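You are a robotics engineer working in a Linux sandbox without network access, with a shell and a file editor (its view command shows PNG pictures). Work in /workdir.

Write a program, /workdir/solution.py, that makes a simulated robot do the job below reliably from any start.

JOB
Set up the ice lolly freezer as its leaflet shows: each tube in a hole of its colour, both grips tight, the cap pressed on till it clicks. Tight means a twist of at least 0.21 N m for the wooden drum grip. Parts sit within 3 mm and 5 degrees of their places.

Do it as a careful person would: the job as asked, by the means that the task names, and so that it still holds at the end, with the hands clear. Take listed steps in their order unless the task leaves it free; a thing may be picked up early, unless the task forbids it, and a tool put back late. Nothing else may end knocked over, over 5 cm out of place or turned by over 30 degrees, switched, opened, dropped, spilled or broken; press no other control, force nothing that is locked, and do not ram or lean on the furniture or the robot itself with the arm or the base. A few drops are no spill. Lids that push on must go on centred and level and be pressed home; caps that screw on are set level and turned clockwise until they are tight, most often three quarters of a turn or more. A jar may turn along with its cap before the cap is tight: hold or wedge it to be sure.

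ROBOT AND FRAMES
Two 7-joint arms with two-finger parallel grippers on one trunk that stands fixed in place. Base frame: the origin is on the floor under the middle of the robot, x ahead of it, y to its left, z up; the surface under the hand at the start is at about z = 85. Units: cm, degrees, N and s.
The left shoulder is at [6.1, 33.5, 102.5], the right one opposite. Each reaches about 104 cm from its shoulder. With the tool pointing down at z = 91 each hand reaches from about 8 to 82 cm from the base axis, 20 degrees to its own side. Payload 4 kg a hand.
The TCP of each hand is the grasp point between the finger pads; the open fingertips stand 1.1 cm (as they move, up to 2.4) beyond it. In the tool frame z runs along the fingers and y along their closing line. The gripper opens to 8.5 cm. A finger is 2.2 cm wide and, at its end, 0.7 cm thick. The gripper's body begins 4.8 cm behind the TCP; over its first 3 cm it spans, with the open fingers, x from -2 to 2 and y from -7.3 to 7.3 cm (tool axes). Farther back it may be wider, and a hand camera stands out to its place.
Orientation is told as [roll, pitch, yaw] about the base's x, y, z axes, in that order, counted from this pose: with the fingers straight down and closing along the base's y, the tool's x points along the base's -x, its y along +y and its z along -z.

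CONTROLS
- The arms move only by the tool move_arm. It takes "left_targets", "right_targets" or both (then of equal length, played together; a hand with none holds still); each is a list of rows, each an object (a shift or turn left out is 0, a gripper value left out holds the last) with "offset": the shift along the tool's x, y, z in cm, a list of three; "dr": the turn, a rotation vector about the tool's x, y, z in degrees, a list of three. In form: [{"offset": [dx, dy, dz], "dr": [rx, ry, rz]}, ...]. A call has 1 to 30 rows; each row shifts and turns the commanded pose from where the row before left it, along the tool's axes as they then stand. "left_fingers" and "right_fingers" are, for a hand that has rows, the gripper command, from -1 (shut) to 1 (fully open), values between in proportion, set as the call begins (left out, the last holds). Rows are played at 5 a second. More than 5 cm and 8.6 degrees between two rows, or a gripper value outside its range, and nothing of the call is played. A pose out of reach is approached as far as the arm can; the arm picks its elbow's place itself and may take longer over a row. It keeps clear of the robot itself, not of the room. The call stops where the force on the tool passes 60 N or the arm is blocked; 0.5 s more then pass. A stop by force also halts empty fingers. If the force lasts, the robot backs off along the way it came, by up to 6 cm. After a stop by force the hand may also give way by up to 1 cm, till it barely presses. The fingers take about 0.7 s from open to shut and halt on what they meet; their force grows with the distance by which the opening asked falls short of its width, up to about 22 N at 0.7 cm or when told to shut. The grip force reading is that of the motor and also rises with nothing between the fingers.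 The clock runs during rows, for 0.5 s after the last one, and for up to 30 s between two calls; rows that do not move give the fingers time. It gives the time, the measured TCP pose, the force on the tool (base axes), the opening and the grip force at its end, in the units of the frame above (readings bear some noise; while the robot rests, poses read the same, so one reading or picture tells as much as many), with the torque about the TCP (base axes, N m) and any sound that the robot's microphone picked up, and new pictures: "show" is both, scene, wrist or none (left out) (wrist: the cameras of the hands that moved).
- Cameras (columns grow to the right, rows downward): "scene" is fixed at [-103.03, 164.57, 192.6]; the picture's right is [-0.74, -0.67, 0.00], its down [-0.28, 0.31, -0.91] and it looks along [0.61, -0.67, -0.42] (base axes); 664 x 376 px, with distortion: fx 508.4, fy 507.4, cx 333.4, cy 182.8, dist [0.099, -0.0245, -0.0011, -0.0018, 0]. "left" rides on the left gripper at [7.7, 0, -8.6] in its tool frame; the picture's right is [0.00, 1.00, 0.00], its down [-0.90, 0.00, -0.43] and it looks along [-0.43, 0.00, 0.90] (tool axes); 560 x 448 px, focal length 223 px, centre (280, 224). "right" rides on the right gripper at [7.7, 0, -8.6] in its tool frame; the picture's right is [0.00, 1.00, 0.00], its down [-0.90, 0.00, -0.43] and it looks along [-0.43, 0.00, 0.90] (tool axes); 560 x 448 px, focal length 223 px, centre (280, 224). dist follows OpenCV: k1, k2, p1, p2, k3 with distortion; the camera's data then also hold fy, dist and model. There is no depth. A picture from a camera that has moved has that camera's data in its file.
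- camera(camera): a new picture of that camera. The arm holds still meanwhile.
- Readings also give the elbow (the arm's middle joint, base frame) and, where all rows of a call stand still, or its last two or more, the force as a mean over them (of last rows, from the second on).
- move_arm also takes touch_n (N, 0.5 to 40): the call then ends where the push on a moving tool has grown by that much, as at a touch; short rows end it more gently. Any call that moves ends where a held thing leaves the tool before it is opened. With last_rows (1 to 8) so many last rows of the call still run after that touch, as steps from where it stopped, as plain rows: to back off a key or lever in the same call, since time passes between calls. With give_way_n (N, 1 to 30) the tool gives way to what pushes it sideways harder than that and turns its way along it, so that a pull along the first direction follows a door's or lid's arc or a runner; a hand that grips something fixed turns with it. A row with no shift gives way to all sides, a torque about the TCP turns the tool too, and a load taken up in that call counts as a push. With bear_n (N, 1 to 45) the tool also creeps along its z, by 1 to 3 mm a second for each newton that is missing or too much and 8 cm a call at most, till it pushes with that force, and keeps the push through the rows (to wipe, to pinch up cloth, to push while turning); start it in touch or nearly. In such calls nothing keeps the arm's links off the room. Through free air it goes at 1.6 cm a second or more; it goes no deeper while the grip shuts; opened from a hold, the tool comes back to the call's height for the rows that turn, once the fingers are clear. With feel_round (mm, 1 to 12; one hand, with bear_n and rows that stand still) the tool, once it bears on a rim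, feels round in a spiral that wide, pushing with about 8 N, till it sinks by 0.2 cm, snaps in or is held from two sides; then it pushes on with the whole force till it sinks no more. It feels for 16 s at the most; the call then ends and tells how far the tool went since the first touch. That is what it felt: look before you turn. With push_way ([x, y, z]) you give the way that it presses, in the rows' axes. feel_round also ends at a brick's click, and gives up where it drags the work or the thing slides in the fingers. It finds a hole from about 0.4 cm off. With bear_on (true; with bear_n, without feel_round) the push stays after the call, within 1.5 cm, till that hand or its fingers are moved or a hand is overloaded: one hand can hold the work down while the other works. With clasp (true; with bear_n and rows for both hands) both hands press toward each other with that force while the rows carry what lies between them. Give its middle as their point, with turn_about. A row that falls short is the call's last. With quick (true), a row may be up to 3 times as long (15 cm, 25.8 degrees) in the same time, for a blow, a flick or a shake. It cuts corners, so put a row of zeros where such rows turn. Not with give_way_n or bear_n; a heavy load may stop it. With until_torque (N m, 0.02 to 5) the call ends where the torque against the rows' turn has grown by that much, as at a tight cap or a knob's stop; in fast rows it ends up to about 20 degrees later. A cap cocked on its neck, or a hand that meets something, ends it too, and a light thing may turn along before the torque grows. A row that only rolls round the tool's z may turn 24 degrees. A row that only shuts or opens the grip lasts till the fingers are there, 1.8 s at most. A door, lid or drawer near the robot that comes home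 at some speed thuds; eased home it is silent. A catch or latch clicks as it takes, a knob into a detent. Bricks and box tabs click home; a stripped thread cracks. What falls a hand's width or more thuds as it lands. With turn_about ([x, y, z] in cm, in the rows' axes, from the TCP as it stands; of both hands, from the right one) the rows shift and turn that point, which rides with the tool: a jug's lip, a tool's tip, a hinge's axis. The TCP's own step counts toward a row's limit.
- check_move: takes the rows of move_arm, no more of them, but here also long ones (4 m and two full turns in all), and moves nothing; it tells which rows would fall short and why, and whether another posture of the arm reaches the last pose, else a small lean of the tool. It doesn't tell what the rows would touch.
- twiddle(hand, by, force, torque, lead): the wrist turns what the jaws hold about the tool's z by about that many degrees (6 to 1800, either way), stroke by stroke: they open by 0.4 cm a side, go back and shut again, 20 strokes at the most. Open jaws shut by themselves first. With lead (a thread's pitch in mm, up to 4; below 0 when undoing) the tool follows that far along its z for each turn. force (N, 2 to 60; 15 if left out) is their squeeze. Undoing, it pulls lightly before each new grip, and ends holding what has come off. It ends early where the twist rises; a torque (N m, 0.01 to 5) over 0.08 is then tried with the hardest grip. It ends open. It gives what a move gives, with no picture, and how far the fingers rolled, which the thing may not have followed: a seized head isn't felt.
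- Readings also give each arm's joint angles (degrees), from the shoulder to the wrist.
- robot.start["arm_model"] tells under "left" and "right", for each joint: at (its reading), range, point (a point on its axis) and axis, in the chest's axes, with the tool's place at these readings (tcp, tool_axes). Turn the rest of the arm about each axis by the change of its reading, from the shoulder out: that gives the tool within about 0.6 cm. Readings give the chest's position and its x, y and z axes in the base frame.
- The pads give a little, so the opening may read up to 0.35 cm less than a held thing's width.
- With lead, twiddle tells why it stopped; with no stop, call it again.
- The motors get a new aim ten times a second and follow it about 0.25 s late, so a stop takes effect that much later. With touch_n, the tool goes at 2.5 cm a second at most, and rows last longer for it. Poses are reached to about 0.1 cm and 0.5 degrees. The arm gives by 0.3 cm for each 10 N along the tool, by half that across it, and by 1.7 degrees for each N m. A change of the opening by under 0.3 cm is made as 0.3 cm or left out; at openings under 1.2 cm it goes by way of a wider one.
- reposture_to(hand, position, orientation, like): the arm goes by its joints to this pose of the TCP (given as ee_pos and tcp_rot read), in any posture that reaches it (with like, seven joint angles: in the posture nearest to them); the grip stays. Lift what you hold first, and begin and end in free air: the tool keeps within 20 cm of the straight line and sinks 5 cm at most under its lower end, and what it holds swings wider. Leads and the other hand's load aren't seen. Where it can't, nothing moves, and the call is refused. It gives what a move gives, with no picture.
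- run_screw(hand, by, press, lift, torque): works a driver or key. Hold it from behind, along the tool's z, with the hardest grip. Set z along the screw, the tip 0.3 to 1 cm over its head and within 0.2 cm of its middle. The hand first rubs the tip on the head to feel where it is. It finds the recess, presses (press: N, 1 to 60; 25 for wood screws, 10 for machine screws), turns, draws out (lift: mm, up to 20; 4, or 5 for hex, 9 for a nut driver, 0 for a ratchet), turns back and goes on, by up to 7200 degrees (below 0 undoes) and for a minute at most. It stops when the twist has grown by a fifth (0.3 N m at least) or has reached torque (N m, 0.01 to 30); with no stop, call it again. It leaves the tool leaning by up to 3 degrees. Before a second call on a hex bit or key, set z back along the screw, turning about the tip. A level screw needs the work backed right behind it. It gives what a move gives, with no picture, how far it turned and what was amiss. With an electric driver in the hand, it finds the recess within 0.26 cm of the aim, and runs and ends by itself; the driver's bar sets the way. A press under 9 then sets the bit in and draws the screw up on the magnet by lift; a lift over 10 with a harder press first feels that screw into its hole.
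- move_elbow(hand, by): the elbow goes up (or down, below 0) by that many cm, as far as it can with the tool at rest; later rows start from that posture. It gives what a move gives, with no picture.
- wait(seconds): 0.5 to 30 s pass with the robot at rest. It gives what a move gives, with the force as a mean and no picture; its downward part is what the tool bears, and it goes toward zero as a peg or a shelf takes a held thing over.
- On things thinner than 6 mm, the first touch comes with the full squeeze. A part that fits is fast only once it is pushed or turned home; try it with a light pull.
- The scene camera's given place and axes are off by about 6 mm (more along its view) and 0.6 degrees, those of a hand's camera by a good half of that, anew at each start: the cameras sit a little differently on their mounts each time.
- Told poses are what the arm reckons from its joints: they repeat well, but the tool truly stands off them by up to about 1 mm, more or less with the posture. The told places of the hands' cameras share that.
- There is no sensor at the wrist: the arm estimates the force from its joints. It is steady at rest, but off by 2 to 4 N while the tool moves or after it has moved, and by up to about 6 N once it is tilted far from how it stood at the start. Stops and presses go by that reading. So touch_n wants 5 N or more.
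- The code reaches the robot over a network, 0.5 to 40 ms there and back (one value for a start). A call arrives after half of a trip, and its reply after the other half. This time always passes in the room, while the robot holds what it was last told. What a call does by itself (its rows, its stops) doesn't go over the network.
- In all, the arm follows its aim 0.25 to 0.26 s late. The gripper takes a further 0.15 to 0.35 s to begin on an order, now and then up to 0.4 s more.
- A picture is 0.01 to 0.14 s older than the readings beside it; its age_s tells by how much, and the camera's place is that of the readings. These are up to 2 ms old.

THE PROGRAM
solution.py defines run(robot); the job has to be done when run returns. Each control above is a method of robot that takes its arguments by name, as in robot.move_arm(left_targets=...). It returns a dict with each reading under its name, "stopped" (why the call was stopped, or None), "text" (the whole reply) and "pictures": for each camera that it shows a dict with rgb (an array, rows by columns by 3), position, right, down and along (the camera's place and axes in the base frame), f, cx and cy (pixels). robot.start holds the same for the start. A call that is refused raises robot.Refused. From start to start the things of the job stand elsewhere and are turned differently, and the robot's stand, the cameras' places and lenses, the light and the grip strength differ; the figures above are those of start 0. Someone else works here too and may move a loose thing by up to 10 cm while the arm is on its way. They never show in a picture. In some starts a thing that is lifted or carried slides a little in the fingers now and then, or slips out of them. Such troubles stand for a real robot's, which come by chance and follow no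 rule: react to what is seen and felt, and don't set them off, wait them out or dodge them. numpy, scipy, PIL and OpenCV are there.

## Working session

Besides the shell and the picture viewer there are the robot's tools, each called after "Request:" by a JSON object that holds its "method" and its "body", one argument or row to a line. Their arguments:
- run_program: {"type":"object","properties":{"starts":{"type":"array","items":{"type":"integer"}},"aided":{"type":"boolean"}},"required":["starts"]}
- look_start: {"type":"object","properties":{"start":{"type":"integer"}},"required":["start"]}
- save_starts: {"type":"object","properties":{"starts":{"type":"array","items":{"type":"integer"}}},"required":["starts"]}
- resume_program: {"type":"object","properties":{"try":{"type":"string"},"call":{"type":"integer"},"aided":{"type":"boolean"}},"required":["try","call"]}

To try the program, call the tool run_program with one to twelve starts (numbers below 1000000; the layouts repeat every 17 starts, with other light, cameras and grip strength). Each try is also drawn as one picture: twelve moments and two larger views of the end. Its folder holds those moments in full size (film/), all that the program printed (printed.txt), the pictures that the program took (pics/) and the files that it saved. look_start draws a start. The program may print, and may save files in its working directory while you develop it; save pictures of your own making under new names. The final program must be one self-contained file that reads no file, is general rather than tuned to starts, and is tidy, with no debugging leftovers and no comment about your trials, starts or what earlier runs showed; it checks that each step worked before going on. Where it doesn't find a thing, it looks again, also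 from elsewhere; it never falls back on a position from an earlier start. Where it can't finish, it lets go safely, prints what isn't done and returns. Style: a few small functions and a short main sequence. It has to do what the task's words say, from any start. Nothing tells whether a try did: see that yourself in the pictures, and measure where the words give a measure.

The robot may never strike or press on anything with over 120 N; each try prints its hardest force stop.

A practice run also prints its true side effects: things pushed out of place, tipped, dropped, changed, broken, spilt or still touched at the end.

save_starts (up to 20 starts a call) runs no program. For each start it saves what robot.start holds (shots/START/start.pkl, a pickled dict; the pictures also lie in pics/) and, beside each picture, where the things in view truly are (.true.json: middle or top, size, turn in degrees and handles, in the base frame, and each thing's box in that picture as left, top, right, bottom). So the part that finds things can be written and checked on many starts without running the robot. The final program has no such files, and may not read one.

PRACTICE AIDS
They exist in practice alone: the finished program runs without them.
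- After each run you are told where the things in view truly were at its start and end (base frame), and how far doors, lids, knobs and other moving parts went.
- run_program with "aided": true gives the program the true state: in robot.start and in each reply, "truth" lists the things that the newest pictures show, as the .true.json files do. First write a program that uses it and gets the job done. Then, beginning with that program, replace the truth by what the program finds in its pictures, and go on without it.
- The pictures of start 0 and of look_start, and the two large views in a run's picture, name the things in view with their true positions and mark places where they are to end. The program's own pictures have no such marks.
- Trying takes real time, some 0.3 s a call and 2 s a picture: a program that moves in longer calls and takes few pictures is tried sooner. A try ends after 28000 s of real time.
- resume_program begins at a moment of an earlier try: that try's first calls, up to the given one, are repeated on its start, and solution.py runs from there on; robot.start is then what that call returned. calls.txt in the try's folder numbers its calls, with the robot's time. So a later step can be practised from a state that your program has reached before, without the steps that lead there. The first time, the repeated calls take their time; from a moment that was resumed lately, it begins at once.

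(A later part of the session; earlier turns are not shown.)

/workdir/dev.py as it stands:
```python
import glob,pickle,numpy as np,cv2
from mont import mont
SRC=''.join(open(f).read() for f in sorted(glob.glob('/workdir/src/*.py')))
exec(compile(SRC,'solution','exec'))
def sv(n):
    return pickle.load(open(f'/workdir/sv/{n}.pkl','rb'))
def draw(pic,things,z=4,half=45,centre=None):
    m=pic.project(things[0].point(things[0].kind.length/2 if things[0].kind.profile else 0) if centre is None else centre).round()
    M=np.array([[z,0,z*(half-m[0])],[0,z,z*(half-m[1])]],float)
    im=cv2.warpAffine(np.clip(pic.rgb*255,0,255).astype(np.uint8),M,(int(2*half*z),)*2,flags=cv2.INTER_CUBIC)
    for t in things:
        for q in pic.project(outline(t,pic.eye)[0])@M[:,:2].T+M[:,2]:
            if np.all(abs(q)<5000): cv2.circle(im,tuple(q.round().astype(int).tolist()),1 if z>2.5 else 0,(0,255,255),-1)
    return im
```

```bash
cd /workdir; cat src/c_vision.py; cat hooks.py; cat drops.py; cat tr.sh dl.sh seg.sh
```

```text
# ------------------------------------------------------------------ seeing

HUES = {'red': (3, 11), 'orange': (24, 6), 'green': (120, 45), 'brown': (21, 5), 'yellow': (46, 8), 'blue': (208, 25),
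        'red ring': (-3, 7), 'orange ring': (21, 7), 'green ring': (120, 45)}       # degrees: middle and spread


def likeness(rgb, colour):
    """How well pixels match a part's colour, from 0 to 1."""
    hue, saturation, value = np.moveaxis(cv2.cvtColor(rgb.clip(0, 1), cv2.COLOR_RGB2HSV), -1, 0)
    if colour == 'dark':
        return np.clip((0.55 - value) / 0.25, 0, 1)
    if colour in ('white', 'steel'):
        return np.clip((0.42 - saturation) / 0.15, 0, 1) * np.clip(value / 0.15 - 1, colour == 'steel', 1)
    middle, spread = HUES[colour]
    off = (hue - middle + 180) % 360 - 180
    return np.exp(-0.5 * (off / spread) ** 2) * np.clip(saturation / 0.1 - 1, 0, 1) * np.clip(value / 0.06 - 1, 0, 1)


class Picture:
    """A white-balanced picture of a hand camera, with the camera's pose."""

    def __init__(self, raw, mount, opening=8.5):
        self.told = pose(raw['position'], np.stack([raw['right'], raw['down'], raw['along']], -1))
        self.focus, self.centre = raw['f'], np.array([raw['cx'], raw['cy']])
        self.mount = mount            # the camera's correction, shared by all its pictures
        self.opening = opening
        rgb = raw['rgb'].astype(np.float32) / 255
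        top = rgb.max(-1)
        grey = rgb[(top > 0.27) & (top < 0.96) & (rgb.min(-1) > 0.75 * top)]
        self.rgb = rgb / np.median(grey / grey.mean(1, keepdims=True), 0) if len(grey) > 500 else rgb

    @property
    def pose(self):
        return self.told @ self.mount

    @property
    def eye(self):
        return self.pose[:3, 3]

    def project(self, points):
        camera = self.pose
        local = (points - camera[:3, 3]) @ camera[:3, :3]
        return self.centre + self.focus * local[..., :2] / np.maximum(local[..., 2:], 1e-3)

    def shows(self, points):
        """Whether points lie in the picture and not behind the fingers."""
        u, v = np.moveaxis((self.project(points) - self.centre) / self.focus, -1, 0)
        depth = (points - self.eye) @ self.pose[:3, 2]
        between = (v < 0.7) & (abs(u) * np.minimum(depth, 13.7) < self.opening / 2 + 0.35)
        return (abs(u) < 1.23) & (v > -0.98) & ((v < 0.1) | between)

    def sample(self, pixels):
        return cv2.remap(self.rgb, pixels.astype(np.float32), None, cv2.INTER_CUBIC)


def silhouette(kind, eye):
    """Points, tangents and normals of the turned body's outline as seen from eye, in its own axes."""
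    corners = np.array(kind.profile, float)
    knots = np.vstack([np.linspace(a, b, int(abs(b - a)[0] / 0.25) + 1, endpoint=False)
                       for a, b in zip(corners, corners[1:])] + [corners[-1]])
    out = heading(np.arange(0, 360, 7.5))
    grid = knots[:, :1, None] * UP + knots[:, 1:, None] * out
    along, around = unit(np.diff(grid, axis=0)), np.cross(UP, out) + 0 * grid[1:]
    normals, middles = np.cross(around, along), (grid[1:] + grid[:-1]) / 2
    facing = dot(normals, eye - middles)
    side = (facing > 0) & ((np.roll(facing, 1, 1) <= 0) | (np.roll(facing, -1, 1) <= 0))
    rim = (facing[1:] > 0) != (facing[:-1] > 0)
    points = np.vstack([middles[side], grid[1:-1][rim]])
    rays = eye - points
    sticks = [np.linspace((low, r), (high, 0.6 * r), 8) for _, _, low, high, _, _, r in kind.extras]
    knots = np.vstack([knots, *sticks])
    reach = (knots[:, :1] - points[:, 2]) / (rays[:, 2] + 1e-9)
    passing = norm(points[:, :2] + reach[..., None] * rays[:, :2])
    alike = (knots[:, :1] >= kind.painted) == (points[:, 2] >= kind.painted)      # no edge shows against these
    seen = ~(((reach > 0) | alike) & (passing < knots[:, 1:] - 0.03)).any(0)
    return (points[seen], np.vstack([along[side], around[1:][rim]])[seen],
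            np.vstack([normals[side], (normals[1:] + normals[:-1])[rim]])[seen])


def outline(thing, eye):
    """Points, tangents, outward normals and colours of the edges that should show from eye."""
    kind, eye = thing.kind, apply(inverse(thing.pose), eye[None])[0]
    parts = [(points, np.cross(UP, normals), normals, np.full(len(points), colour))
             for points, normals, colour in kind.lines if not kind.colour or unit(eye - points[0])[2] > 0.4]
    if kind.colour:
        points, tangents, normals = silhouette(kind, eye)
        parts.append((points, tangents, normals, np.where(points[:, 2] >= kind.painted, kind.colour, None)))
    points, tangents, normals, colours = map(np.concatenate, zip(*parts))
    points, tangents, normals, colours = (a[points[:, 2] >= thing.sunk] for a in (points, tangents, normals, colours))
    axes = thing.pose[:3, :3].T
    return apply(thing.pose, points), tangents @ axes, normals @ axes, colours


def evidence(thing, picture, reach):
    """For each outline point: the picture's normal there, the offset of the best edge and its weight."""
    points, tangents, normals, colours = outline(thing, picture.eye)
    pixels = picture.project(points)
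    shown = picture.shows(points)
    if shown.sum() < max(len(points) / 2, 8):
        return None
    points, tangents, normals, colours, pixels = (a[shown] for a in (points, tangents, normals, colours, pixels))
    along = unit(picture.project(points + 0.01 * tangents) - pixels)
    across = along[:, ::-1] * [1, -1]
    across *= np.sign(dot(across, picture.project(points + 0.01 * normals) - pixels))[:, None]
    width = max(0.9, reach * picture.focus / norm(points - picture.eye).mean())
    steps = 0.5 * np.arange(-int(4 * width) - 5, int(4 * width) + 6)
    line = pixels[:, None] + steps[:, None] * across[:, None]
    left, right = picture.sample(line + 0.7 * along[:, None]), picture.sample(line - 0.7 * along[:, None])
    strip = (left + right) / 2
    jump = norm(strip[:, 5:-3] - strip[:, 3:-5])
    skew = norm(left - right)[:, 4:-4]
    weight = jump ** 2 / (jump ** 2 + 2 * skew ** 2 + 0.03 ** 2 + (0.25 * jump.max(1, keepdims=True)) ** 2)
    for colour in set(colours) - {None}:
        like = likeness(strip[colours == colour], colour)
        within = np.maximum(like, np.pad(like, ((0, 0), (3, 0)), 'edge')[:, :-3])
        weight[colours == colour] *= (0.1 + 0.9 * within[:, :-8]) * (1 - 0.4 * like[:, 8:])
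    before, middle, after = jump[:, :-2], jump[:, 1:-1], jump[:, 2:]
    offset = steps[5:-5] + 0.25 * (after - before) / np.maximum(2 * middle - before - after, 1e-6)
    weight = weight[:, 1:-1] * ((middle >= before) & (middle > after)) * np.exp(-0.5 * (offset / width) ** 2)
    best = np.arange(len(points)), weight.argmax(1)
    return points, across, offset[best] * (weight[best] > 0), weight[best]


def markings(thing, picture):
    """How well a thing shows its colour and, if it lies, the paint or sticks that tell its head, from 0 to 1."""
    kind, axis = thing.kind, thing.pose[:3, 2]
    across = unit(np.cross(picture.eye - thing.middle, axis))
    match = 0.4 if kind in TUBES and sleeve_colour(thing, picture) != kind.colour else 1
    if thing.lying and kind.extras:
        heights = kind.length + np.linspace(1, 3.5, 6)[:, None, None]
        rgb = picture.sample(picture.project(thing.point(heights) + np.linspace(-1.8, 1.8, 19)[:, None] * across))
        match = min(1, 0.3 + 6 * norm(np.diff(rgb.mean(0), axis=0)).mean())
    elif thing.lying and kind.painted:
        for colour, low, high in (('steel', 0, kind.painted), (kind.colour, kind.painted, kind.length)):
            heights = np.linspace(low + 0.4, high - 0.4, 12)[None, :, None]
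            points = thing.point(heights) + kind.radius(heights) * np.cross(axis, across)
            match *= min(1, 0.2 + 1.6 * likeness(picture.sample(picture.project(points)), colour).mean())
    return match


def sleeve_colour(tube, picture):
    """The colour that a tube's sleeve shows. Faces that are lit from above look redder."""
    axis = tube.pose[:3, 2]
    across = unit(np.cross(picture.eye - tube.middle, axis))
    arc = 1.2 * heading(np.linspace(-40, 40, 5))[:, :2] @ [np.cross(axis, across), across]
    rgb = picture.sample(picture.project(tube.point(np.linspace(9.1, 10.6, 6)[:, None, None]) + arc))
    hue = np.median((cv2.cvtColor(rgb.clip(0, 1), cv2.COLOR_RGB2HSV)[..., 0] + 90) % 360 - 90)
    return 'red' if hue < 11 + 6 * axis[2] ** 2 else 'orange' if hue < 55 else 'green'


def support(thing, pictures, reach=0):
    """How well the better half of the pictures bear out the thing's outline, from 0 to 1."""
    scores = []
    for picture in pictures:
        if found := evidence(thing, picture, reach):
            _, across, _, weight = found
            sides = np.clip(across @ heading(np.arange(0, 360, 60))[:, :2].T, 0, 1) ** 4 + 1e-3
            scores.append(np.exp(np.log(weight @ sides / sides.sum(0) + 0.02).mean()) * markings(thing, picture))
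    scores.sort(reverse=True)
    count = max(min(len(pictures), 2), (len(scores) + 1) // 2)
    return sum(scores[:count]) / count


def fit(thing, pictures, spread, axes=np.eye(3), reaches=(0.4, 0.3, 0.2, 0.1, 0, 0)):
    """Move the thing onto its edges in the pictures.

    spread tells how far it may be off: three shifts and three turns (rad) about the given axes,
    and, where the camera's mount is to be found too, six more for that.
    """
    spread = np.r_[spread, np.zeros(12 - len(spread))]
    thing, total = replace(thing), np.zeros(12)
    for reach in reaches:
        pivot = pose(thing.middle, axes)
        normal, pull = np.eye(12), -total
        for picture in pictures:
            if not (found := evidence(thing, picture, reach)):
                continue
            points, across, offset, weight = found
            moves = []
            for about, sign in ((pivot, 1), (picture.pose, -1)):
                moves += [sign * axis + 0 * points for axis in about[:3, :3].T]
                moves += [sign * np.cross(axis, points - about[:3, 3]) for axis in about[:3, :3].T]
            slope = dot(picture.project(points + 1e-3 * np.array(moves)) - picture.project(points), across).T
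            slope *= 1e3 * spread
            normal += slope.T * weight @ slope
            pull += slope.T * weight @ offset
        step = np.linalg.solve(normal, pull)
        total += step
        thing.pose = pivot @ nudge((step * spread)[:6]) @ inverse(pivot) @ thing.pose
        pictures[0].mount[:] = pictures[0].mount @ nudge((step * spread)[6:])
    thing.score = support(thing, pictures)
    return thing


def doubled(vectors):
    """Plane vectors with their angle doubled, so that opposite ones agree."""
    x, y = vectors[..., 0], vectors[..., 1]
    return np.stack([x * x - y * y, 2 * x * y], -1)


def level_maps(pictures, grid, colours):
    """What the pictures show on a level grid of points: the edges' direction, and each colour."""
    total, count = 0, 0
    for picture in pictures:
        rgb, shown = picture.sample(picture.project(grid)), picture.shows(grid)[..., None]
        slopes = np.stack(np.gradient(rgb, axis=(0, 1)), -1)
        edges = doubled(slopes).sum(2) / ((slopes ** 2).sum((2, 3))[..., None] + 0.035 ** 2)
        total += shown * np.dstack([edges] + [likeness(rgb, colour) for colour in colours])
        count += shown
    return (total / np.maximum(count, 1.5)).astype(np.float32)


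def resting(kind, floor, tilt):
    """A thing over the origin that rests at a tilt on a floor of that height."""
    cos, sin, _ = heading(tilt)
    lowest = min((s * cos - r * sin for s, r in kind.profile), default=0) - kind.lift
    return Thing(kind, pose((-sin * kind.length / 2, 0, floor - lowest)) @ turn(Y, tilt))


def rests(kinds, floors=(TABLE_TOP, BOARD_TOP)):
    return [(kind, floor, tilt) for kind, floor in product(kinds, floors) for tilt in kind.tilts]


def landings(kind):
    """The other ways in which a part may come to rest if it falls: on the rack, on the plate, or propped up."""
    floors = (TABLE_TOP + BOARD_TOP) / 2, (BOARD_TOP + RACK_TOP) / 2
    return rests([kind], (RACK_TOP, PLATE_TOP)) + list(product([kind], floors, range(15, 180, 15)))


def guesses(model, pictures, area, count, cell=0.18):
    """The shifts and turns of a resting thing, within an area (two corners), that the pictures are most like."""
    kind, rest = model.kind, model.pose
    points, _, normals, colours = outline(model, rest[:3, 3] + 1e3 * UP + 1e-3)
    level = model.middle[2] if model.lying else points[:, 2].max()
    near = abs(points[:, 2] - level) < 1.6
    points, normals, colours = points[near, :2], unit(normals[near, :2]), colours[near]
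    names, size = sorted(set(colours) - {None}), norm(points).max()
    half = int(size / cell) + 5
    x, y = (np.arange(low - half * cell, high + half * cell, cell) for low, high in zip(*area))
    maps = level_maps(pictures, np.stack(np.meshgrid(x, y, level, indexing='ij'), -1)[:, :, 0], names)

    def match(channels, places, values):
        stamp = np.zeros((2 * half + 1, 2 * half + 1, values.shape[1]), np.float32)
        np.add.at(stamp, tuple(np.round(places / cell + half).astype(int).T), values)
        return cv2.matchTemplate(channels, cv2.GaussianBlur(stamp, (0, 0), 0.7), cv2.TM_CCORR)

    yaws, responses = np.arange(0, 360, 45 / size) if size > 3 or model.leaning else [0], []
    for yaw in yaws:
        p, n = (a @ turn(UP, yaw)[:2, :2].T for a in (points, normals))
        responses.append(match(maps[..., :2], p, doubled(n) / len(p)))
        if names:
            paint = (colours[:, None] == names) / (colours != None).sum()
            contrast = match(maps[..., 2:], np.vstack([p - 0.4 * n, p + 0.5 * n]), np.vstack([paint, -paint]))
            responses[-1] *= 0.2 + contrast.clip(0, 0.5)
    best, which = np.max(responses, 0), np.argmax(responses, 0)
    peaks = sorted(np.argwhere(best == cv2.dilate(best, np.ones((11, 11)))), key=lambda at: -best[tuple(at)])
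    return [Thing(kind, pose((x[i + half], y[j + half], 0)) @ turn(UP, yaws[which[i, j]]) @ rest, best[i, j])
            for i, j in peaks[:count]]


STANDING, LYING = (1, 1, 0.5, 0, 0, 0.1), (1, 1, 0.5, 0.03, 0.03, 0.2)       # spreads for fit
PROPPED = (1, 1, 0.5, 0.2, 0.2, 0.2)
MOUNT = (0.3, 0.3, 0.4, 0.006, 0.006, 0.006)
FROM_AFAR = (0.7, 0.5, 0.3, 0.2, 0.1, 0, 0)       # reaches for a fit that starts far off
SURE, LIKELY = 0.33, 0.25        # scores to act on: for a thing that is searched for, and one that is expected
CERTAIN, FAINT = 0.42, 0.16      # over the one a thing needs no closer look; under the other it is not there


def end_matches(cap, pictures):
    """In what share of the pictures the cap's end looks as it should: the top plain, the open end shaded."""
    disc, votes = np.linspace(0.3, 1.8, 6)[:, None, None] * heading(np.arange(0, 360, 30)), [0.5]
    for picture in pictures:
        facing = unit(picture.eye - cap.middle) @ cap.pose[:3, 2]
        face = apply(cap.pose, disc + CAP.length * (facing > 0) * UP)
        if abs(facing) > 0.3 and picture.shows(face).all():
            shade = picture.sample(picture.project(face)).sum(-1)
            votes.append((shade.std() < 0.1 * shade.mean()) == (facing > 0))
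    return np.mean(votes)


def find(candidates, pictures, area, count=14, least=SURE):
    """The things in an area, the surest first. candidates: triples of a kind, a floor and a tilt."""
    found = []
    for kind, floor, tilt in candidates:
        propped = tilt not in kind.tilts
        spread = PROPPED if propped else LYING if tilt % 180 else STANDING
        for guess in guesses(resting(kind, floor, tilt), pictures, area, 6 if propped else count):
            flipped = pose(guess.middle) @ turn(UP, 180) @ pose(-guess.middle) @ guess.pose
            for start in [guess] + guess.lying * [replace(guess, pose=flipped)]:
                if support(start, pictures, 0.3) > 0.7 * least:
                    thing = fit(fit(start, pictures, spread) if propped else start, pictures, spread)
                    thing.score *= (1 + end_matches(thing, pictures)) / 2 if kind is CAP else 1
                    thing.score *= 0.85 if propped else 1
                    rise = abs(thing.middle - start.middle)[2]
                    if thing.score > least and rise < (1.2 if propped else 0.7 if kind.colour else 2):
                        found.append(thing)
    return distinct(found)


def overlap(one, other):
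    """Whether the axes of two things run so near each other that only one of them can be real."""
    a, b = (thing.point(np.linspace(1, thing.kind.length - 1, 12)[:, None]) for thing in (one, other))
    return norm(a[:, None] - b).min() < 0.6 * (one.kind.girth + other.kind.girth)


def distinct(things):
    """The things, the surest first, but for those that overlap a surer one."""
    kept = []
    for thing in sorted(things, key=lambda thing: -thing.score):
        if not any(overlap(thing, other) for other in kept):
            kept.append(thing)
    return kept


# ================= development hooks (not part of the final program)
import pickle as _pk, time as _tm, traceback as _tb
np.set_printoptions(precision=2, suppress=True, linewidth=200)
_log = {'pics': [], 'fits': []}; START = {}
_now = [0.0]
def _say(*a): print(f'[{_now[0]:.0f}]', *a, flush=True)
def _d(t): return f"{t.kind.name} {t.middle.round(2)} ax{t.pose[:3,2].round(2)} s{t.score:.2f}"
_call = Arm.call
def _call2(self, control, **kw):
    try:
        return _call(self, control, **kw)
    except self.robot.Refused as e:
        _say('REFUSED', e, {k: np.round(v, 1) for k, v in kw.items() if k in ('position', 'orientation', 'like')}, self.other.pose[:3, 3]); raise
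    finally:
        r = self.reply; _now[0] = r['time']
        rows = kw.get(self.side + '_targets', [])
        extra = {k: v for k, v in kw.items() if k in ('touch_n', 'feel_round', 'bear_n', self.side + '_fingers')}
        notes = [l for l in r['text'].split('\n') if l.startswith(('heard', 'stopped', 'fingers rolled', 'strokes')) or 'feel' in l or 'felt' in l or 'short' in l or 'first touch' in l]
        if rows != [{}] or extra:
            _say('   ', self.side[0], control[:6], len(rows), extra or '', self.pose[:3, 3], 'F', np.array(r[self.side + '_contact_force']), 'w', self.width, 'q', self.joints.round().astype(int), *notes)
Arm.call = _call2
_picture = Arm.picture
def _picture2(self):
    p = _picture(self); p.n = len(_log['pics']); p.tool = self.pose
    _log['pics'].append(dict(side=self.side, told=p.told, opening=p.opening, focus=p.focus, centre=p.centre, tool=self.pose, time=_now[0],
                             png=cv2.imencode('.png', np.clip(p.rgb * 255, 0, 255).astype(np.uint8))[1]))
    return p
Arm.picture = _picture2
_fit = fit; _quiet = [0]
def fit(thing, pictures, spread, *a, **k):
    out = _fit(thing, pictures, spread, *a, **k)
    if not _quiet[0]:
        _log['fits'].append(dict(kind=thing.kind.name, start=thing.pose.copy(), end=out.pose.copy(), pics=[p.n for p in pictures], mount=pictures[0].mount.copy(), score=out.score, sunk=thing.sunk, spread=spread))
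        rv = Rotation.from_matrix(out.pose[:3, :3] @ thing.pose[:3, :3].T).as_rotvec(degrees=True)
        _say(f"  fit#{len(_log['fits'])-1}", _d(out), 'moved', out.middle - thing.middle, rv.round(1), 'pics', [p.n for p in pictures])
    return out
def _wrap(name, before=None, after=None, quiet=False):
    f = globals()[name]
    def g(*a, **k):
        if before: _say(name, before(*a, **k))
        t0 = _tm.process_time(); _quiet[0] += quiet
        try: out = f(*a, **k)
        finally: _quiet[0] -= quiet
        if after: _say(name, '->', after(out, *a), f'({_tm.process_time()-t0:.1f}s)')
        return out
    globals()[name] = g
def _hold(h): return f"lean {np.degrees(np.arctan2(h[0,2],-h[2,2])):.1f} foot {h[:3,3].round(2)}"
_wrap('find', quiet=True)
_wrap('survey', after=lambda o, b, a, *k: a.side + ''.join('\n        ' + _d(t) for t in b.things if t not in b.placed))
_wrap('calibrate', after=lambda o, a, p: f"{a.mount[:3,3]} {Rotation.from_matrix(a.mount[:3,:3]).as_rotvec(degrees=True)} {_d(o)}")
_wrap('plan', after=lambda o, *a: o and f"{o[0].side} {_d(o[1])} {_hold(o[2].hold)} p{o[2].passes} spin {np.degrees(np.arctan2(o[3][1,0],o[3][0,0])):.0f}")
_check = check_hold
def check_hold(arm, picture):
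    before = arm.held.pose.copy(); _quiet[0] += 1; t0 = _tm.process_time()
    try: out = _check(arm, picture)
    finally: _quiet[0] -= 1
    score = support(arm.load, [picture])
    _log['fits'].append(dict(kind=arm.held.kind.name, start=arm.pose @ before, end=arm.load.pose, pics=[picture.n], mount=picture.mount.copy(), score=score, sunk=-np.inf, spread='hold'))
    _say(f"check_hold #{len(_log['fits'])-1}", arm.held.kind.name, _hold(before), '->', _hold(arm.held.pose), f's{score:.2f} ({_tm.process_time()-t0:.1f}s)')
    return out
_wrap('lower', after=lambda o, a, g, d: f'short {o:.2f} aside {(a.pose-g)[:2,3]}')
_wrap('sight', after=lambda o, b, *a: f'{b.mark}')
_wrap('install', before=lambda b, s: '======== ' + s.kind.name, after=lambda o, b, s: _d(b.placed[-1]))
_wrap('seated', after=lambda o, *a: o)
_wrap('set_aside', before=lambda b: b.taken[-1].kind.name)
_wrap('make_room', before=lambda b, t: '')
_KINDS = {k.name: k for k in [*LOOSE, DRUM, PLATE, RACK, TABLE]}
_persist = persist; _steps = []; RESUME = None; STOP_AFTER = 999
def _save(b):
    ix = lambda ts: [b.things.index(t) for t in ts if t in b.things]
    return dict(time=_now[0], things=[(t.kind.name, t.pose.copy(), t.score, t.sunk) for t in b.things], placed=ix(b.placed), surveys=b.surveys, mark=b.mark, taken=[(t.kind.name, t.pose.copy()) for t in b.taken],
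                arms=[(a.mount.copy(), a.aim.copy(), a.opening, ix(a.found)) for a in b.arms])
def persist(bench, step, *a):
    n = len(_steps)
    if RESUME and n < len(RESUME):
        if n == 0:
            c = RESUME[-1]; bench.things[:] = [Thing(_KINDS[k], p, s, u) for k, p, s, u in c['things']]
            bench.placed[:] = [bench.things[i] for i in c['placed']]; bench.surveys = c['surveys']; bench.mark = c['mark']; bench.taken = [Thing(_KINDS[k], p) for k, p in c['taken']]; _now[0] = c['time']
            for arm, (m, aim, o, f) in zip(bench.arms, c['arms']): arm.mount[:] = m; arm.aim, arm.opening, arm.found = aim, o, [bench.things[i] for i in f]
        _steps.append(RESUME[n])
        return True
    if n >= STOP_AFTER: raise KeyboardInterrupt
    t0 = _now[0]
    out = _persist(bench, step, *a)
    _steps.append(_save(bench))
    _say('STEP', n, step.__name__, out, f'in {_now[0] - t0:.0f}')
    _pk.dump(_steps, open('steps.pkl', 'wb'))
    return out
_run = run
def run(robot):
    if RESUME: robot.start = dict(START, **{k: v for k, v in robot.start.items()})
    try: _run(robot)
    except KeyboardInterrupt: pass
    except Exception: print(_tb.format_exc()[-700:])
    _pk.dump(_log, open('log.pkl', 'wb'))
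    print('\n'.join(['.' * 79] * 0) + ' ' * 3000, '\nEND', _now[0])
_find = find
def find(candidates, pictures, area, count=14, least=SURE):
    out = _find(candidates, pictures, area, count, least)
    if count == 3: _say('CLOSER', np.mean(area, 0), [_d(t) for t in out], 'pics', [p.n for p in pictures])
    return out
_wrap('look_closer', before=lambda b, a: str([_d(t) for t in a.found if t.kind is b.wanted and t.score < CERTAIN]))
_wrap('hand_over', before=lambda g, s: f'{g.side} passes {g.passes}')


# ================= practice only: let parts fall on purpose, to test the recovery
_rng = [None]; _due = {}; _truth = {}; _skip = [0]
PLAIN = %PLAIN%
_follow = Arm.follow
def _follow2(self, path, touch=None):
    name = self.held and self.held.kind.name
    if name and not touch and _due.get(name) and not self.other.held:
        if _due[name][0] < len(path) - 1:
            i = max(_due[name].pop(0), 1)
            _follow(self, path[:i])
            rows = [{'offset': s.tolist(), 'dr': r.tolist()} for s, r in zip(*strides(np.concatenate([[self.aim], path[i:i + 3]])))]
            _say('DROP', name, self.load.middle)
            self.rows(rows, **{self.side + '_fingers': float(min((self.opening + 0.8) / 4.25 - 1, 1))})
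            self.aim = path[i:i + 3][-1]
            self.rows([{}], **{self.side + '_fingers': -1.0})
        _due[name][0] -= len(path)
    return _follow(self, path, touch)
Arm.follow = _follow2
_survey = survey
def survey(bench, arm, *a):
    _truth.clear(); _survey(bench, arm, *a)
    if bench.wanted in LOOSE:
        key = bench.wanted.name.split()[0]
        _say('TRUTH', arm.side, [(c, t) for (n, c), t in _truth.items() if key in n and not any(norm(np.array(c) - p.middle) < 1 for p in bench.placed) and not (t < 2 and bench.wanted in TUBES)])
        _off.update(c for (n, c), t in _truth.items() if key in n and c[2] < 80)
        _say('LOOSE', arm.side, [_d(t) for t in bench.loose(bench.wanted) if t.leaning or bench.wanted not in TUBES])
        if arm.side == 'right' and _off and all(t.score < 0.4 for t in bench.loose(bench.wanted)): raise Lost
class Lost(Exception): pass
_off = set(); _kind = [None]
_persist2 = persist
def persist(bench, step, *a):
    if _skip[0]:
        _skip[0] -= 1; return True
    if step is set_part and a[0] is not _kind[0]: _off.clear(); _kind[0] = a[0]
    try: ok = _persist2(bench, step, *a)
    except Lost: ok = False; _say('GAVE UP (off the table)')
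    if not ok:
        _say('GAVE UP', step.__name__, a[:1] and a[0].name)
        if step is not set_part: return False
        _skip[0] = {GRIP: 1, BASKET: 3, CAP: 1}.get(a[0], 0)
    return True
_run2 = run
def run(robot):
    key = round(float(sum(robot.start['pictures']['left']['position'])), 1)
    rng = np.random.default_rng(int(key * 10) + %SEED%)
    if key not in PLAIN:
        for name in ('grip', 'basket', 'cap', 'cup', 'red tube', 'green tube', 'orange tube'):
            _due[name] = [int(rng.integers(3, 20 if name in ('basket', 'cap', 'cup') else 32))]
    camera = robot.camera
    def cam(**k):
        r = camera(**k)
        for t in r.get('truth') or []: _truth[t['name'], tuple(t['centre'])] = t.get('tilt', 0)
        return r
    robot.camera = cam
    _run2(robot)
#!/bin/bash
for d in /workdir/runs/$1_start*; do echo "== ${d##*start}: $(grep -E "^Trouble|REFUSED|Error|Not done|set up|make_room|set_aside" $d/printed.txt | sed -E 's/^Trouble: (the )?//; s/^\[[0-9]+\] //' | cut -c1-60 | uniq -c | sed -E 's/^ +1 //; s/^ +//' | head -${2:-12} | tr '\n' ';')"; done
#!/bin/bash
# dl.sh RUN t0 t1 : troubles and truth between two times
awk -v a=$2 -v b=$3 '/^\[[0-9]+\]/{t=substr($1,2)+0} t>=a&&t<=b' runs/$1/printed.txt | grep "CLOSER\|look_closer\|DROP\|GAVE\|Trouble\|TRUTH\|LOOSE\|plan ->\|make_room\|set_aside" | grep -v "\[\]$\|is not in its place" | sed "s/np.float64//g; s/  */ /g; s/Trouble: /!/" | cut -c1-${4:-150}
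#!/bin/bash
awk -v a=$2 -v b=$3 '/^\[[0-9]+\]/{t=substr($1,2)+0} t>=a&&t<=b' runs/$1/printed.txt | grep -v "^        " | sed -E 's/ +/ /g; s/move_//' | cut -c1-${4:-170}
```

```bash
cd /workdir; grep -n "fell short" runs/025_start111/printed.txt | head -3; L=$(grep -n "fell short" runs/025_start111/printed.txt | head -1 | cut -d: -f1); sed -n "$((L-14)),$((L+14))p" runs/025_start111/printed.txt | grep -v "^        " | sed -E 's/ +/ /g; s/move_//' | cut -c1-260; cat cases.py
```

```text
1535:Trouble: the hand fell short
1705:Trouble: the hand fell short
1786:Trouble: the hand fell short
[3070] r a 5 [ 24.73 -5.8 106.23] F [-0.1 -1.1 0.4] w 8.52 q [ 46 12 -29 95 21 87 -32]
[3071] CLOSER [33.11 -4.32] [] pics [322, 323, 324]
[3071] survey -> right
[3071] TRUTH right [((38.1, 5.3, 89.8), 52)]
[3071] LOOSE right ['orange tube [38.01 5.41 89.83] ax[-0.8 -0.07 0.6 ] s0.44']
[3071] install ======== orange tube
[3071] plan -> left orange tube [38.01 5.41 89.83] ax[-0.8 -0.07 0.6 ] s0.44 lean 0.0 foot [-0. 0. 11.4] p0 spin 180 (0.3s)
[3092] r e 0 [ 24.72 -5.76 106.24] F [-0.2 -1. 0.5] w 8.52 q [ 47 12 -29 95 21 87 -32]
[3096] r a 16 [ 34.69 -56.2 120. ] F [-0.6 0.1 -0.1] w 8.52 q [-28 8 15 69 -2 103 41]
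[3102] l a 26 [ 25.64 5.71 111.83] F [-0.8 0.4 0.4] w 8.52 q [ 50 11 -53 108 52 96 48] left hand out of reach, approached as far as the arm can: row 25 (row 25: the arm would meet the robot's body; short by 0.3 cm and 1.0 degrees)
Trouble: the hand fell short
[3103] l e 0 [ 25.66 5.72 111.84] F [-0.8 0.5 0.3] w 8.52 q [ 50 11 -53 108 52 96 48]
[3108] l a 20 [ 20.16 20.91 115.33] F [-0.9 -1.1 0.4] w 8.52 q [ 32 -2 -32 96 16 110 -44]
[3110] l e 0 [ 19.99 20.96 115.27] F [-1. -0.2 0.2] w 8.52 q [ 32 -2 -32 96 16 110 -44]
[3114] l a 18 [ 18.97 35.34 112.38] F [-1.8 -1.9 1.2] w 8.52 q [ 25 -52 13 121 8 82 54]
[3118] l a 11 [ 24.83 35.24 115.26] F [-0.1 -0.4 1.4] w 8.52 q [ 38 -7 62 97 -12 109 40]
[3118] fit#153 orange tube [28.47 26.02 95.82] ax[-0. -0. 1.] s0.04 moved [-0.03 -0.1 0.08] [0. 0. 0.] pics [325, 326, 327]
[3118] seated -> False (0.0s)
Trouble: the orange tube is not in its place
[3119] l a 1 {'left_fingers': 1.0} [ 24.81 35.32 115.25] F [-0.2 0.1 1.5] w 8.52 q [ 38 -8 62 97 -12 109 40]
[3123] l repost 0 [ 24.83 35.33 115.2 ] F [ 0.1 -2.2 1.8] w 8.52 q [-30 -2 2 96 -15 110 48]
[3126] l a 8 [ 22.11 12.09 115.52] F [0.9 0. 1.3] w 8.52 q [ -4 -9 -45 92 -6 95 -41]
[3127] l e 0 [ 22.15 12.13 115.51] F [0.8 0. 1.4] w 8.52 q [ -4 -9 -45 92 -6 95 -41]
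[3129] l a 8 [ 22.03 36.19 115.31] F [ 1.2 -2.5 1.5] w 8.52 q [-12 -21 0 102 0 98 12]
[3132] l a 8 [ 22.08 60.18 115.44] F [ 0.4 -0.4 0.6] w 8.52 q [-25 -1 35 87 0 93 60]
from dev import *
import sys,time
np.set_printoptions(precision=1,suppress=True,linewidth=200)
K={k.name:k for k in [*LOOSE,DRUM,PLATE,RACK,TABLE]}
class Rb:
    class Refused(Exception): pass
    start=pickle.load(open('/workdir/shots/0/start.pkl','rb'))
def load(run,t):
    st=min(pickle.load(open(f'/workdir/runs/{run}/steps.pkl','rb')),key=lambda s:abs(s['time']-t))
    b=Bench(Rb); b.things[:]=[Thing(K[k],p,s,u) for k,p,s,u in st['things']]; b.placed[:]=[b.things[i] for i in st['placed']]
    for a in b.arms: a.pose=a.aim=a.home
    return b
CASES=[('100',3116,'red tube',(47.9,1.3,87.1),(0.1,-0.99,0.05)),('102',2848,'orange tube',(39.3,6.5,91.3),(0,0,1)),('103',1366,'grip',(50.26,20.3,89.78),(0,0,1)),
 ('103',3072,'red tube',(28.65,14.05,87.1),(-0.34,0.94,0.05)),('103',4456,'cup',(15.18,-35.52,86.9),(0.43,-0.9,0)),('104',1088,'grip',(48.3,-12.64,87.2),(1,0,0)),
 ('105',2222,'red tube',(23.4,25.3,86.8),(-1,-0.03,-0.05)),('107',1742,'basket',(44.77,30.38,88.09),(-0.72,0.69,0.09)),('107',2699,'red tube',(38,4.9,91.1),(0.0,0.42,0.9)),('101',1679,'grip',(38.95,2.35,87.2),(0.99,0.16,0))]
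def case(i):
    s,t,name,mid,ax=CASES[i]; b=load('024_start'+s,t); k=K[name]; ax=unit(np.array(ax,float))
    b.things[:]=[o for o in b.things if not (o.kind is k and o not in b.placed and (norm(o.middle-mid)<3 or o.score<0.4))]
    th=Thing(k,frame(np.array(mid)-k.length/2*ax,ax,-UP if ax[2]<0.99 else X),0.6); b.things.append(th)
    return b,th
```

```bash
cd /workdir; L=$(grep -n "cannot be put down" runs/025_start90/printed.txt | head -1 | cut -d: -f1); sed -n "$((L-60)),$((L+3))p" runs/025_start90/printed.txt | grep -v "^        " | grep -v " arm " | sed -E 's/ +/ /g; s/move_//' | cut -c1-200
```

```text
[1484] install ======== cap
[1484] plan -> left cap [32.84 32.97 86.64] ax[ 0. 0. -1.] s0.69 lean 160.0 foot [-0.13 0. 1.33] p1 spin 60 (0.5s)
[1515] r e 0 [ 43.51 10.88 114.99] F [-1. -0.3 0.2] w 8.52 q [ 57 37 22 36 -14 103 -44]
[1520] r a 23 [ 35.07 -56.01 120.09] F [1.1 2.2 0. ] w 8.52 q [-13 9 33 70 -5 102 44]
[1524] l a 18 [ 32.56 33.4 101.09] F [ 1.5 1.1 -0.1] w 8.52 q [-27 -7 -2 124 -23 63 -86]
[1526] l a 1 {'left_fingers': 0.36470588235294144} [ 32.58 33.41 101.14] F [0.6 0.8 0.1] w 5.84 q [-27 -7 -2 123 -23 63 -86]
[1526] fit#64 cap [32.86 32.97 86.74] ax[ 0. 0. -1.] s0.76 moved [ 0.02 -0.01 0.1 ] [ 0. -0. 0.9] pics [157]
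[1528] l a 5 [32.54 33.41 92.76] F [ 0. -0.1 0.3] w 5.84 q [-26 2 -2 134 -28 45 -77]
[1529] fit#65 cap [32.82 33. 86.81] ax[ 0. 0. -1.] s0.76 moved [-0.04 0.04 0.07] [-0. 0. -1.2] pics [157, 158]
[1531] l a 8 {'touch_n': 8} [32.55 33.52 88.86] F [0.1 0.5 0.9] w 5.84 q [-31 8 -7 138 -34 36 -68]
[1532] l a 1 {'left_fingers': -1.0} [32.58 33.56 88.89] F [1.1 0. 3.1] w 4.64 q [-31 8 -7 138 -34 36 -68]
[1534] l a 7 [ 32.46 33.57 101.08] F [ 1.5 1.6 -11.1] w 4.6 q [-30 -7 -5 123 -23 64 -85]
[1534] hand_over left passes 1
[1537] l a 3 [ 25.54 33.62 105.41] F [ 1.9 -0.6 -0.8] w 4.6 q [-33 -19 1 123 -20 77 -81]
[1543] l a 30 [ 32.9 7.1 122.19] F [-1.7 2.1 -0.9] w 4.6 q [ 2 1 12 122 -76 93 124]
[1544] l a 3 [ 37.94 2.14 118.21] F [-3.1 1.6 1.2] w 4.6 q [ 7 11 7 120 -83 85 130]
[1545] check_hold #66 cap lean 160.0 foot [-0.14 0. 1.37] -> lean 160.0 foot [0.16 0. 1.28] s0.44 (0.3s)
[1545] plan -> right cap [ 37.92 0.09 118.34] ax[ 0. -0.98 0.17] s0.00 lean 0.0 foot [-0. 0. 2.64] p0 spin -90 (0.1s)
[1546] r e 0 [ 35.09 -56.01 120.09] F [ 0.4 -0.7 -0.4] w 8.52 q [-13 9 33 70 -5 103 44]
[1547] r a 2 [ 35.1 -55.97 124.04] F [-1.4 0. -1.1] w 8.52 q [-11 11 38 60 -7 111 46]
[1554] r a 30 [ 37.94 -13.92 124.87] F [ 1.2 -1.6 -1.2] w 8.52 q [ 15 9 40 110 -74 110 -147]
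[1555] r a 2 [ 37.95 -13.97 120.84] F [-1.2 -1. 0.6] w 8.52 q [ 14 12 40 114 -73 110 -138]
[1556] r a 1 {'right_fingers': 0.36470588235294144} [ 37.97 -14. 120.96] F [-0.5 -1.5 -0.6] w 5.84 q [ 14 12 40 114 -72 109 -139]
[1557] fit#67 cap [ 38.08 0.07 118.42] ax[ 0. -0.98 0.17] s0.25 moved [ 0.16 -0.03 0.08] [ 0. -0. -0.] pics [160]
[1558] r a 5 [ 38.12 -5.6 119.41] F [-1.7 -3.5 -0.9] w 5.84 q [ 23 11 34 118 -81 96 -140]
[1559] fit#68 cap [ 38.18 0.08 118.54] ax[ 0. -0.98 0.18] s0.21 moved [0.1 0.02 0.12] [-0.2 -0. 0. ] pics [160, 161]
[1561] r a 5 [ 38.09 -14.01 120.91] F [-1. -0.5 -1.7] w 5.84 q [ 12 12 38 114 -73 109 -139]
Trouble: the cap is not where it was
[1561] hand_over left passes 1
[1562] l a 1 [ 37.99 2.08 117.94] F [-2.7 2.2 0.5] w 4.6 q [ 7 11 7 119 -83 85 130]
[1562] check_hold #69 cap lean 160.0 foot [0.16 0. 1.28] -> lean 158.0 foot [ 0.31 -0. 1.05] s0.49 (0.3s)
[1562] plan -> right cap [ 37.97 0.19 118.24] ax[-0.01 -0.98 0.21] s0.00 lean 0.0 foot [-0. 0. 2.64] p0 spin -90 (0.1s)
[1564] r e 0 [ 38.07 -13.96 120.92] F [-0.9 -1. -1.6] w 5.84 q [ 12 12 38 114 -73 109 -139]
[1564] r a 1 [ 37.79 -13.76 121.25] F [ 0.1 -1.3 -2.3] w 5.84 q [ 14 10 38 114 -72 106 -142]
[1565] r a 1 {'right_fingers': 0.36470588235294144} [ 37.78 -13.76 121.24] F [-0.1 -1.4 -2.2] w 5.84 q [ 14 10 38 114 -72 106 -142]
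[1566] fit#70 cap [ 38.23 0.18 118.3 ] ax[-0.01 -0.98 0.21] s0.26 moved [ 0.26 -0.01 0.06] [-0. -0. -0.] pics [163]
[1567] r a 5 [ 38.19 -5.51 119.43] F [ 0.5 -3.6 -0.4] w 5.84 q [ 26 9 36 118 -80 93 -143]
[1568] fit#71 cap [ 38.35 0.14 118.34] ax[-0.01 -0.98 0.21] s0.23 moved [ 0.12 -0.04 0.04] [ 0. -0. -0.1] pics [163, 164]
[1570] r a 8 {'touch_n': 8} [ 38.3 -1.62 118.75] F [-0.2 -4. -0.2] w 5.84 q [ 30 10 32 118 -84 87 -143]
[1572] r a 1 {'right_fingers': -1.0} [ 38.29 -1.68 118.77] F [ 1.1 -4.8 0.2] w 1.76 q [ 30 10 32 118 -84 88 -143]
[1574] r a 1 {'right_fingers': 0.36470588235294144} [ 38.29 -1.62 118.8 ] F [ 0.2 -2.5 -1. ] w 5.84 q [ 30 10 32 118 -83 88 -143]
[1576] r a 7 [ 38.23 -13.88 121.33] F [ 0. -0.1 -1.2] w 5.84 q [ 14 10 40 112 -72 107 -142]
Trouble: the fingers did not shut on the cap
[1576] hand_over left passes 1
[1577] l a 1 [ 38.06 1.92 117.71] F [-3.1 2.6 0.5] w 4.6 q [ 7 11 7 120 -83 84 130]
[1577] check_hold #72 cap lean 158.0 foot [ 0.31 -0. 1.05] -> lean 169.5 foot [ 0.84 -0. 0.69] s0.43 (0.3s)
[1577] plan -> right cap [ 38.06 0.25 118.39] ax[-0. -1. -0.] s0.00 lean 0.0 foot [-0. 0. 2.64] p0 spin -90 (0.2s)
[1579] r e 0 [ 38.2 -13.81 121.33] F [ 0. -0.2 -0.9] w 5.84 q [ 14 10 40 112 -72 107 -142]
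[1580] r a 2 [ 38.04 -14.16 118.53] F [ 0.4 -2.5 1. ] w 5.84 q [ 5 20 33 121 -76 115 -125]
[1580] r a 1 {'right_fingers': 0.36470588235294144} [ 38.06 -14.15 118.51] F [ 0.6 -2.5 1. ] w 5.84 q [ 5 20 33 121 -76 115 -125]
[1581] fit#73 cap [ 38.29 0.15 118.21] ax[-0. -1. -0.] s0.13 moved [ 0.23 -0.1 -0.18] [-0. -0. -0.1] pics [166]
[1582] r a 1 [ 38. -14. 118.52] F [ 0.7 -2.5 0.1] w 5.84 q [ 4 20 31 121 -76 114 -125]
Trouble: the cap is not where it was
Trouble: the cap is not in its place
[1582] set_aside cap
[1583] r e 0 [ 38.01 -14.02 118.52] F [ 0.6 -2.6 0. ] w 5.84 q [ 4 20 31 121 -76 114 -125]
[1584] r a 2 [ 38.01 -13.98 122.48] F [-1.2 -2.4 -0.8] w 5.84 q [ -2 15 22 117 -77 111 -135]
[1590] r a 30 [ 35.65 -54.42 123.01] F [-0.1 0.4 -1.5] w 5.84 q [-25 11 18 61 -6 111 36]
[1591] r a 1 [ 35.04 -56.01 123.97] F [-0.3 1. -1.7] w 5.84 q [-26 10 18 60 -4 111 42]
[1592] r a 2 [ 35.09 -56. 119.99] F [-0.9 -0.1 -0.5] w 5.84 q [-25 8 17 69 -3 103 42]
Trouble: the cap cannot be put down
[1592] set_aside cap
Trouble: the cap cannot be put down
[1592] set_aside cap
```

```bash
cd /workdir; sed -n 1650,1800p runs/025_start111/printed.txt | grep -v "^        " | sed -E 's/ +/ /g; s/move_//' | cut -c1-230 | tail -75 | head -48; grep -c "meet the robot" runs/02[345]_start*/printed.txt | grep -v ":0"
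```

```text
[3695] l a 11 [ 26.77 8.21 115.59] F [-0.3 -0.4 0.2] w 8.52 q [ 24 2 -27 85 1 93 -51]
[3698] l e 0 [ 26.77 8.21 115.58] F [-0.3 -0.5 0.2] w 8.52 q [ 24 2 -27 85 1 93 -51]
[3700] l a 8 [ 26.54 32.17 115.35] F [ 0. -0.4 0.6] w 8.52 q [ 4 -15 2 99 0 96 -2]
[3704] l a 8 [ 26.75 56.07 115.35] F [-1.7 -0.8 0.4] w 8.52 q [-12 -2 35 88 1 93 48]
[3706] l e 0 [ 26.65 56.1 115.34] F [-1.5 -0.8 0.2] w 8.52 q [-12 -2 35 88 1 93 48]
[3708] l a 7 [ 26.61 80.24 115.34] F [-0.6 -0.8 0.4] w 8.52 q [-49 32 41 47 -22 106 79]
[3710] l e 0 [ 26.7 80.16 115.44] F [-1.4 0. 1.2] w 8.52 q [-52 31 32 48 -16 105 76]
[3712] l a 5 [ 43.01 76.67 113.89] F [-0.5 1.2 0.3] w 8.52 q [-37 31 29 51 -17 92 60]
[3713] l e 0 [ 42.97 76.64 113.94] F [-0.3 0.8 0.7] w 8.52 q [-37 31 29 51 -18 91 60]
[3715] l a 6 [ 46.68 56.14 115.42] F [-0.4 0.1 2.8] w 8.52 q [-14 23 27 60 -10 100 37]
[3717] l e 0 [ 46.68 56.18 115.43] F [-0.5 -1. 2.4] w 8.52 q [-15 23 27 60 -10 100 38]
[3719] l a 7 [ 46.73 32.19 115.44] F [0.7 1.8 1.4] w 8.52 q [14 13 18 72 -4 96 3]
[3722] l a 7 [ 46.75 8.18 115.51] F [-1.7 -0.4 1. ] w 8.52 q [ 38 24 13 57 -5 100 -27]
[3724] look_closer []
[3724] survey -> left
[3724] TRUTH left [((38.1, 5.3, 89.7), 52)]
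[3724] LOOSE left ['orange tube [37.97 5.32 90.25] ax[ 0.76 0.07 -0.65] s0.31']
[3755] r a 1 {'right_fingers': 1.0} [ 34.96 -55.94 120.14] F [ 1.1 -0.5 1.3] w 8.52 q [-21 8 22 69 -3 103 42]
[3760] l a 15 [ 35.15 56.07 119.82] F [-0.9 0.2 1.3] w 8.52 q [-17 9 28 70 -4 102 43]
[3761] r e 0 [ 34.96 -55.94 120.14] F [ 1.6 -0.2 1.5] w 8.52 q [-21 8 22 69 -3 103 42]
[3766] r a 24 [ 23.88 13.02 115.33] F [ 0.6 -0.9 1.7] w 8.52 q [ 66 26 -5 53 3 101 -70]
[3769] r a 7 [ 23.77 -11.07 115.47] F [-0.5 0.2 0.5] w 8.52 q [ 49 -4 -1 91 0 94 -51]
[3772] r a 8 [ 23.75 -35.08 115.34] F [ 0.6 -0.8 1.5] w 8.52 q [ 40 -23 25 102 10 99 -15]
[3774] r e 0 [ 23.78 -35.03 115.37] F [-0.2 -0.8 1.1] w 8.52 q [ 28 -21 20 102 7 98 -9]
[3776] r a 6 [ 43.76 -35.05 115.29] F [0.5 0.4 1.2] w 8.52 q [23 9 33 78 -5 95 9]
[3779] r e 0 [ 43.85 -35.07 115.3 ] F [0.1 0.5 1.5] w 8.52 q [23 10 33 78 -5 95 9]
[3781] r a 7 [ 43.91 -10.96 115.31] F [-0.4 -0.7 1.1] w 8.52 q [ 46 18 25 66 -7 97 -24]
[3782] r e 0 [ 43.87 -11.04 115.37] F [-0.2 -0.4 0.9] w 8.52 q [ 46 18 25 66 -7 97 -24]
[3785] r a 6 [ 42.14 11. 114.89] F [ 0.3 -0.7 1.5] w 8.52 q [ 58 35 20 39 -12 102 -45]
[3786] look_closer ['orange tube [28.4 0.37 91.3 ] ax[0. 0. 1.] s0.32', 'orange tube [28.41 -3.76 91.3 ] ax[0. 0. 1.] s0.30', 'orange tube [28.4 4.54 91.3 ] ax[0. 0. 1.] s0.29', 'orange tube [28.39 -7.88 91.3 ] ax[0. 0. 1.] s0.28'
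[3819] r a 10 [ 29.42 -4. 106.2 ] F [0.8 0.1 0.4] w 8.52 q [ 42 15 6 89 -17 87 27]
[3822] r a 5 [ 22.13 -6.15 103.25] F [1.3 0.7 2.7] w 8.52 q [ 53 -11 -4 122 -2 49 4]
[3824] r a 5 [ 20.48 1.34 106.24] F [ 1.4 -0.8 1.9] w 8.52 q [ 68 16 -16 89 20 88 -28]
[3825] CLOSER [28.4 4.54] [] pics [404, 405, 406]
[3847] r a 6 [ 28.46 -12.39 106.25] F [ 0.8 -0.7 0.8] w 8.52 q [ 25 7 -2 99 -15 86 30]
[3850] r a 5 [ 20.99 -13.63 103.24] F [ 0.5 -0.8 1.9] w 8.52 q [ 34 -23 -10 129 -8 55 12]
[3852] r a 5 [ 20.15 -6.1 106.32] F [ 0.7 -0.8 1.2] w 8.52 q [ 48 9 -35 98 20 87 -34]
[3853] CLOSER [28.41 -3.76] [] pics [407, 408, 409]
[3872] r e 0 [ 20.15 -6.1 106.31] F [ 0.5 -0.7 0.8] w 8.52 q [ 48 9 -35 98 20 87 -34]
[3873] r a 6 [ 28.98 -8.08 106.21] F [ 1.6 -0.9 0.8] w 8.52 q [ 13 13 -25 94 -12 84 22]
[3875] r e 0 [ 28.93 -8.11 106.2 ] F [ 1.3 -0.8 0.8] w 8.52 q [ 13 13 -25 94 -12 84 22]
[3877] r a 5 [ 21.57 -10.05 103.28] F [ 0.2 -0.2 2. ] w 8.52 q [ 17 -19 -25 125 -16 54 22]
[3879] r e 0 [ 21.61 -10.01 103.32] F [ 0.4 -0.5 0.8] w 8.52 q [ 48 -17 -4 126 -4 52 6]
[3881] r a 5 [ 20.45 -2.4 106.25] F [ 0.1 -1.5 1.2] w 8.52 q [ 60 13 -24 94 20 87 -31]
[3881] CLOSER [28.4 0.37] [] pics [410, 411, 412]
[3901] r e 0 [ 20.42 -2.44 106.24] F [ 0.2 -1.6 1.4] w 8.52 q [ 60 12 -24 94 20 87 -31]
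[3903] r a 7 [ 31.2 -16.42 106.27] F [-0.2 0.4 0.4] w 8.52 q [ 14 7 -3 99 -15 86 30]
[3905] r a 5 [ 23.72 -16.49 103.27] F [0.3 0.3 1.7] w 8.52 q [ 21 -23 -12 129 -10 55 16]
runs/025_start111/printed.txt:8
runs/025_start112/printed.txt:6
runs/025_start117/printed.txt:8
```

```bash
cd /workdir; cat lv.py; python lv.py 025_start90 66 67 68 69 && python -c "
import cv2; print(cv2.imread('v/a.png').shape)"
```

```text
"""view fits of a run's log: python lv.py RUN fitno[:picidx] ..."""
from dev import *
import sys
KINDS={k.name:k for k in [*LOOSE,DRUM,PLATE,RACK,STUD,HOLDER,NECK]}
_L={}
def log(run):
    if run not in _L: _L[run]=pickle.load(open(f'/workdir/runs/{run}/log.pkl','rb'))
    return _L[run]
def pic(run,n,mount):
    d=log(run)['pics'][n]; p=Picture.__new__(Picture)
    p.told=d['told']; p.mount=mount; p.opening=d['opening']; p.tool=d['tool']; p.focus=d.get('focus',223.); p.centre=d.get('centre',np.array([280.,224.]))
    p.rgb=cv2.imdecode(d['png'],1).astype(np.float32)/255; p.n=n
    return p
def getfit(run,k):
    f=log(run)['fits'][k]; m=f['mount'].copy()
    return Thing(KINDS[f['kind']],f['start'].copy(),0,f['sunk']),Thing(KINDS[f['kind']],f['end'].copy(),f['score'],f['sunk']),[pic(run,n,m) for n in f['pics']],f['spread']
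if __name__=='__main__':
    ims=[];labs=[];z,half,cols=2,80,4
    for a in sys.argv[1:]:
        if '_start' in a: run=a; continue
        if '=' in a: exec(a); continue
        k,*i=map(int,a.split(':')); s,e,P,_=getfit(run,k)
        for p in ([P[j] for j in i] or P): ims.append(draw(p,[e],z=z,half=half)); labs.append(f'{run[-3:]} #{k} p{p.n} {e.score:.2f}')
    mont(ims,'/workdir/v/a.png',cols=cols,labels=labs)
(640, 1280, 3)
```

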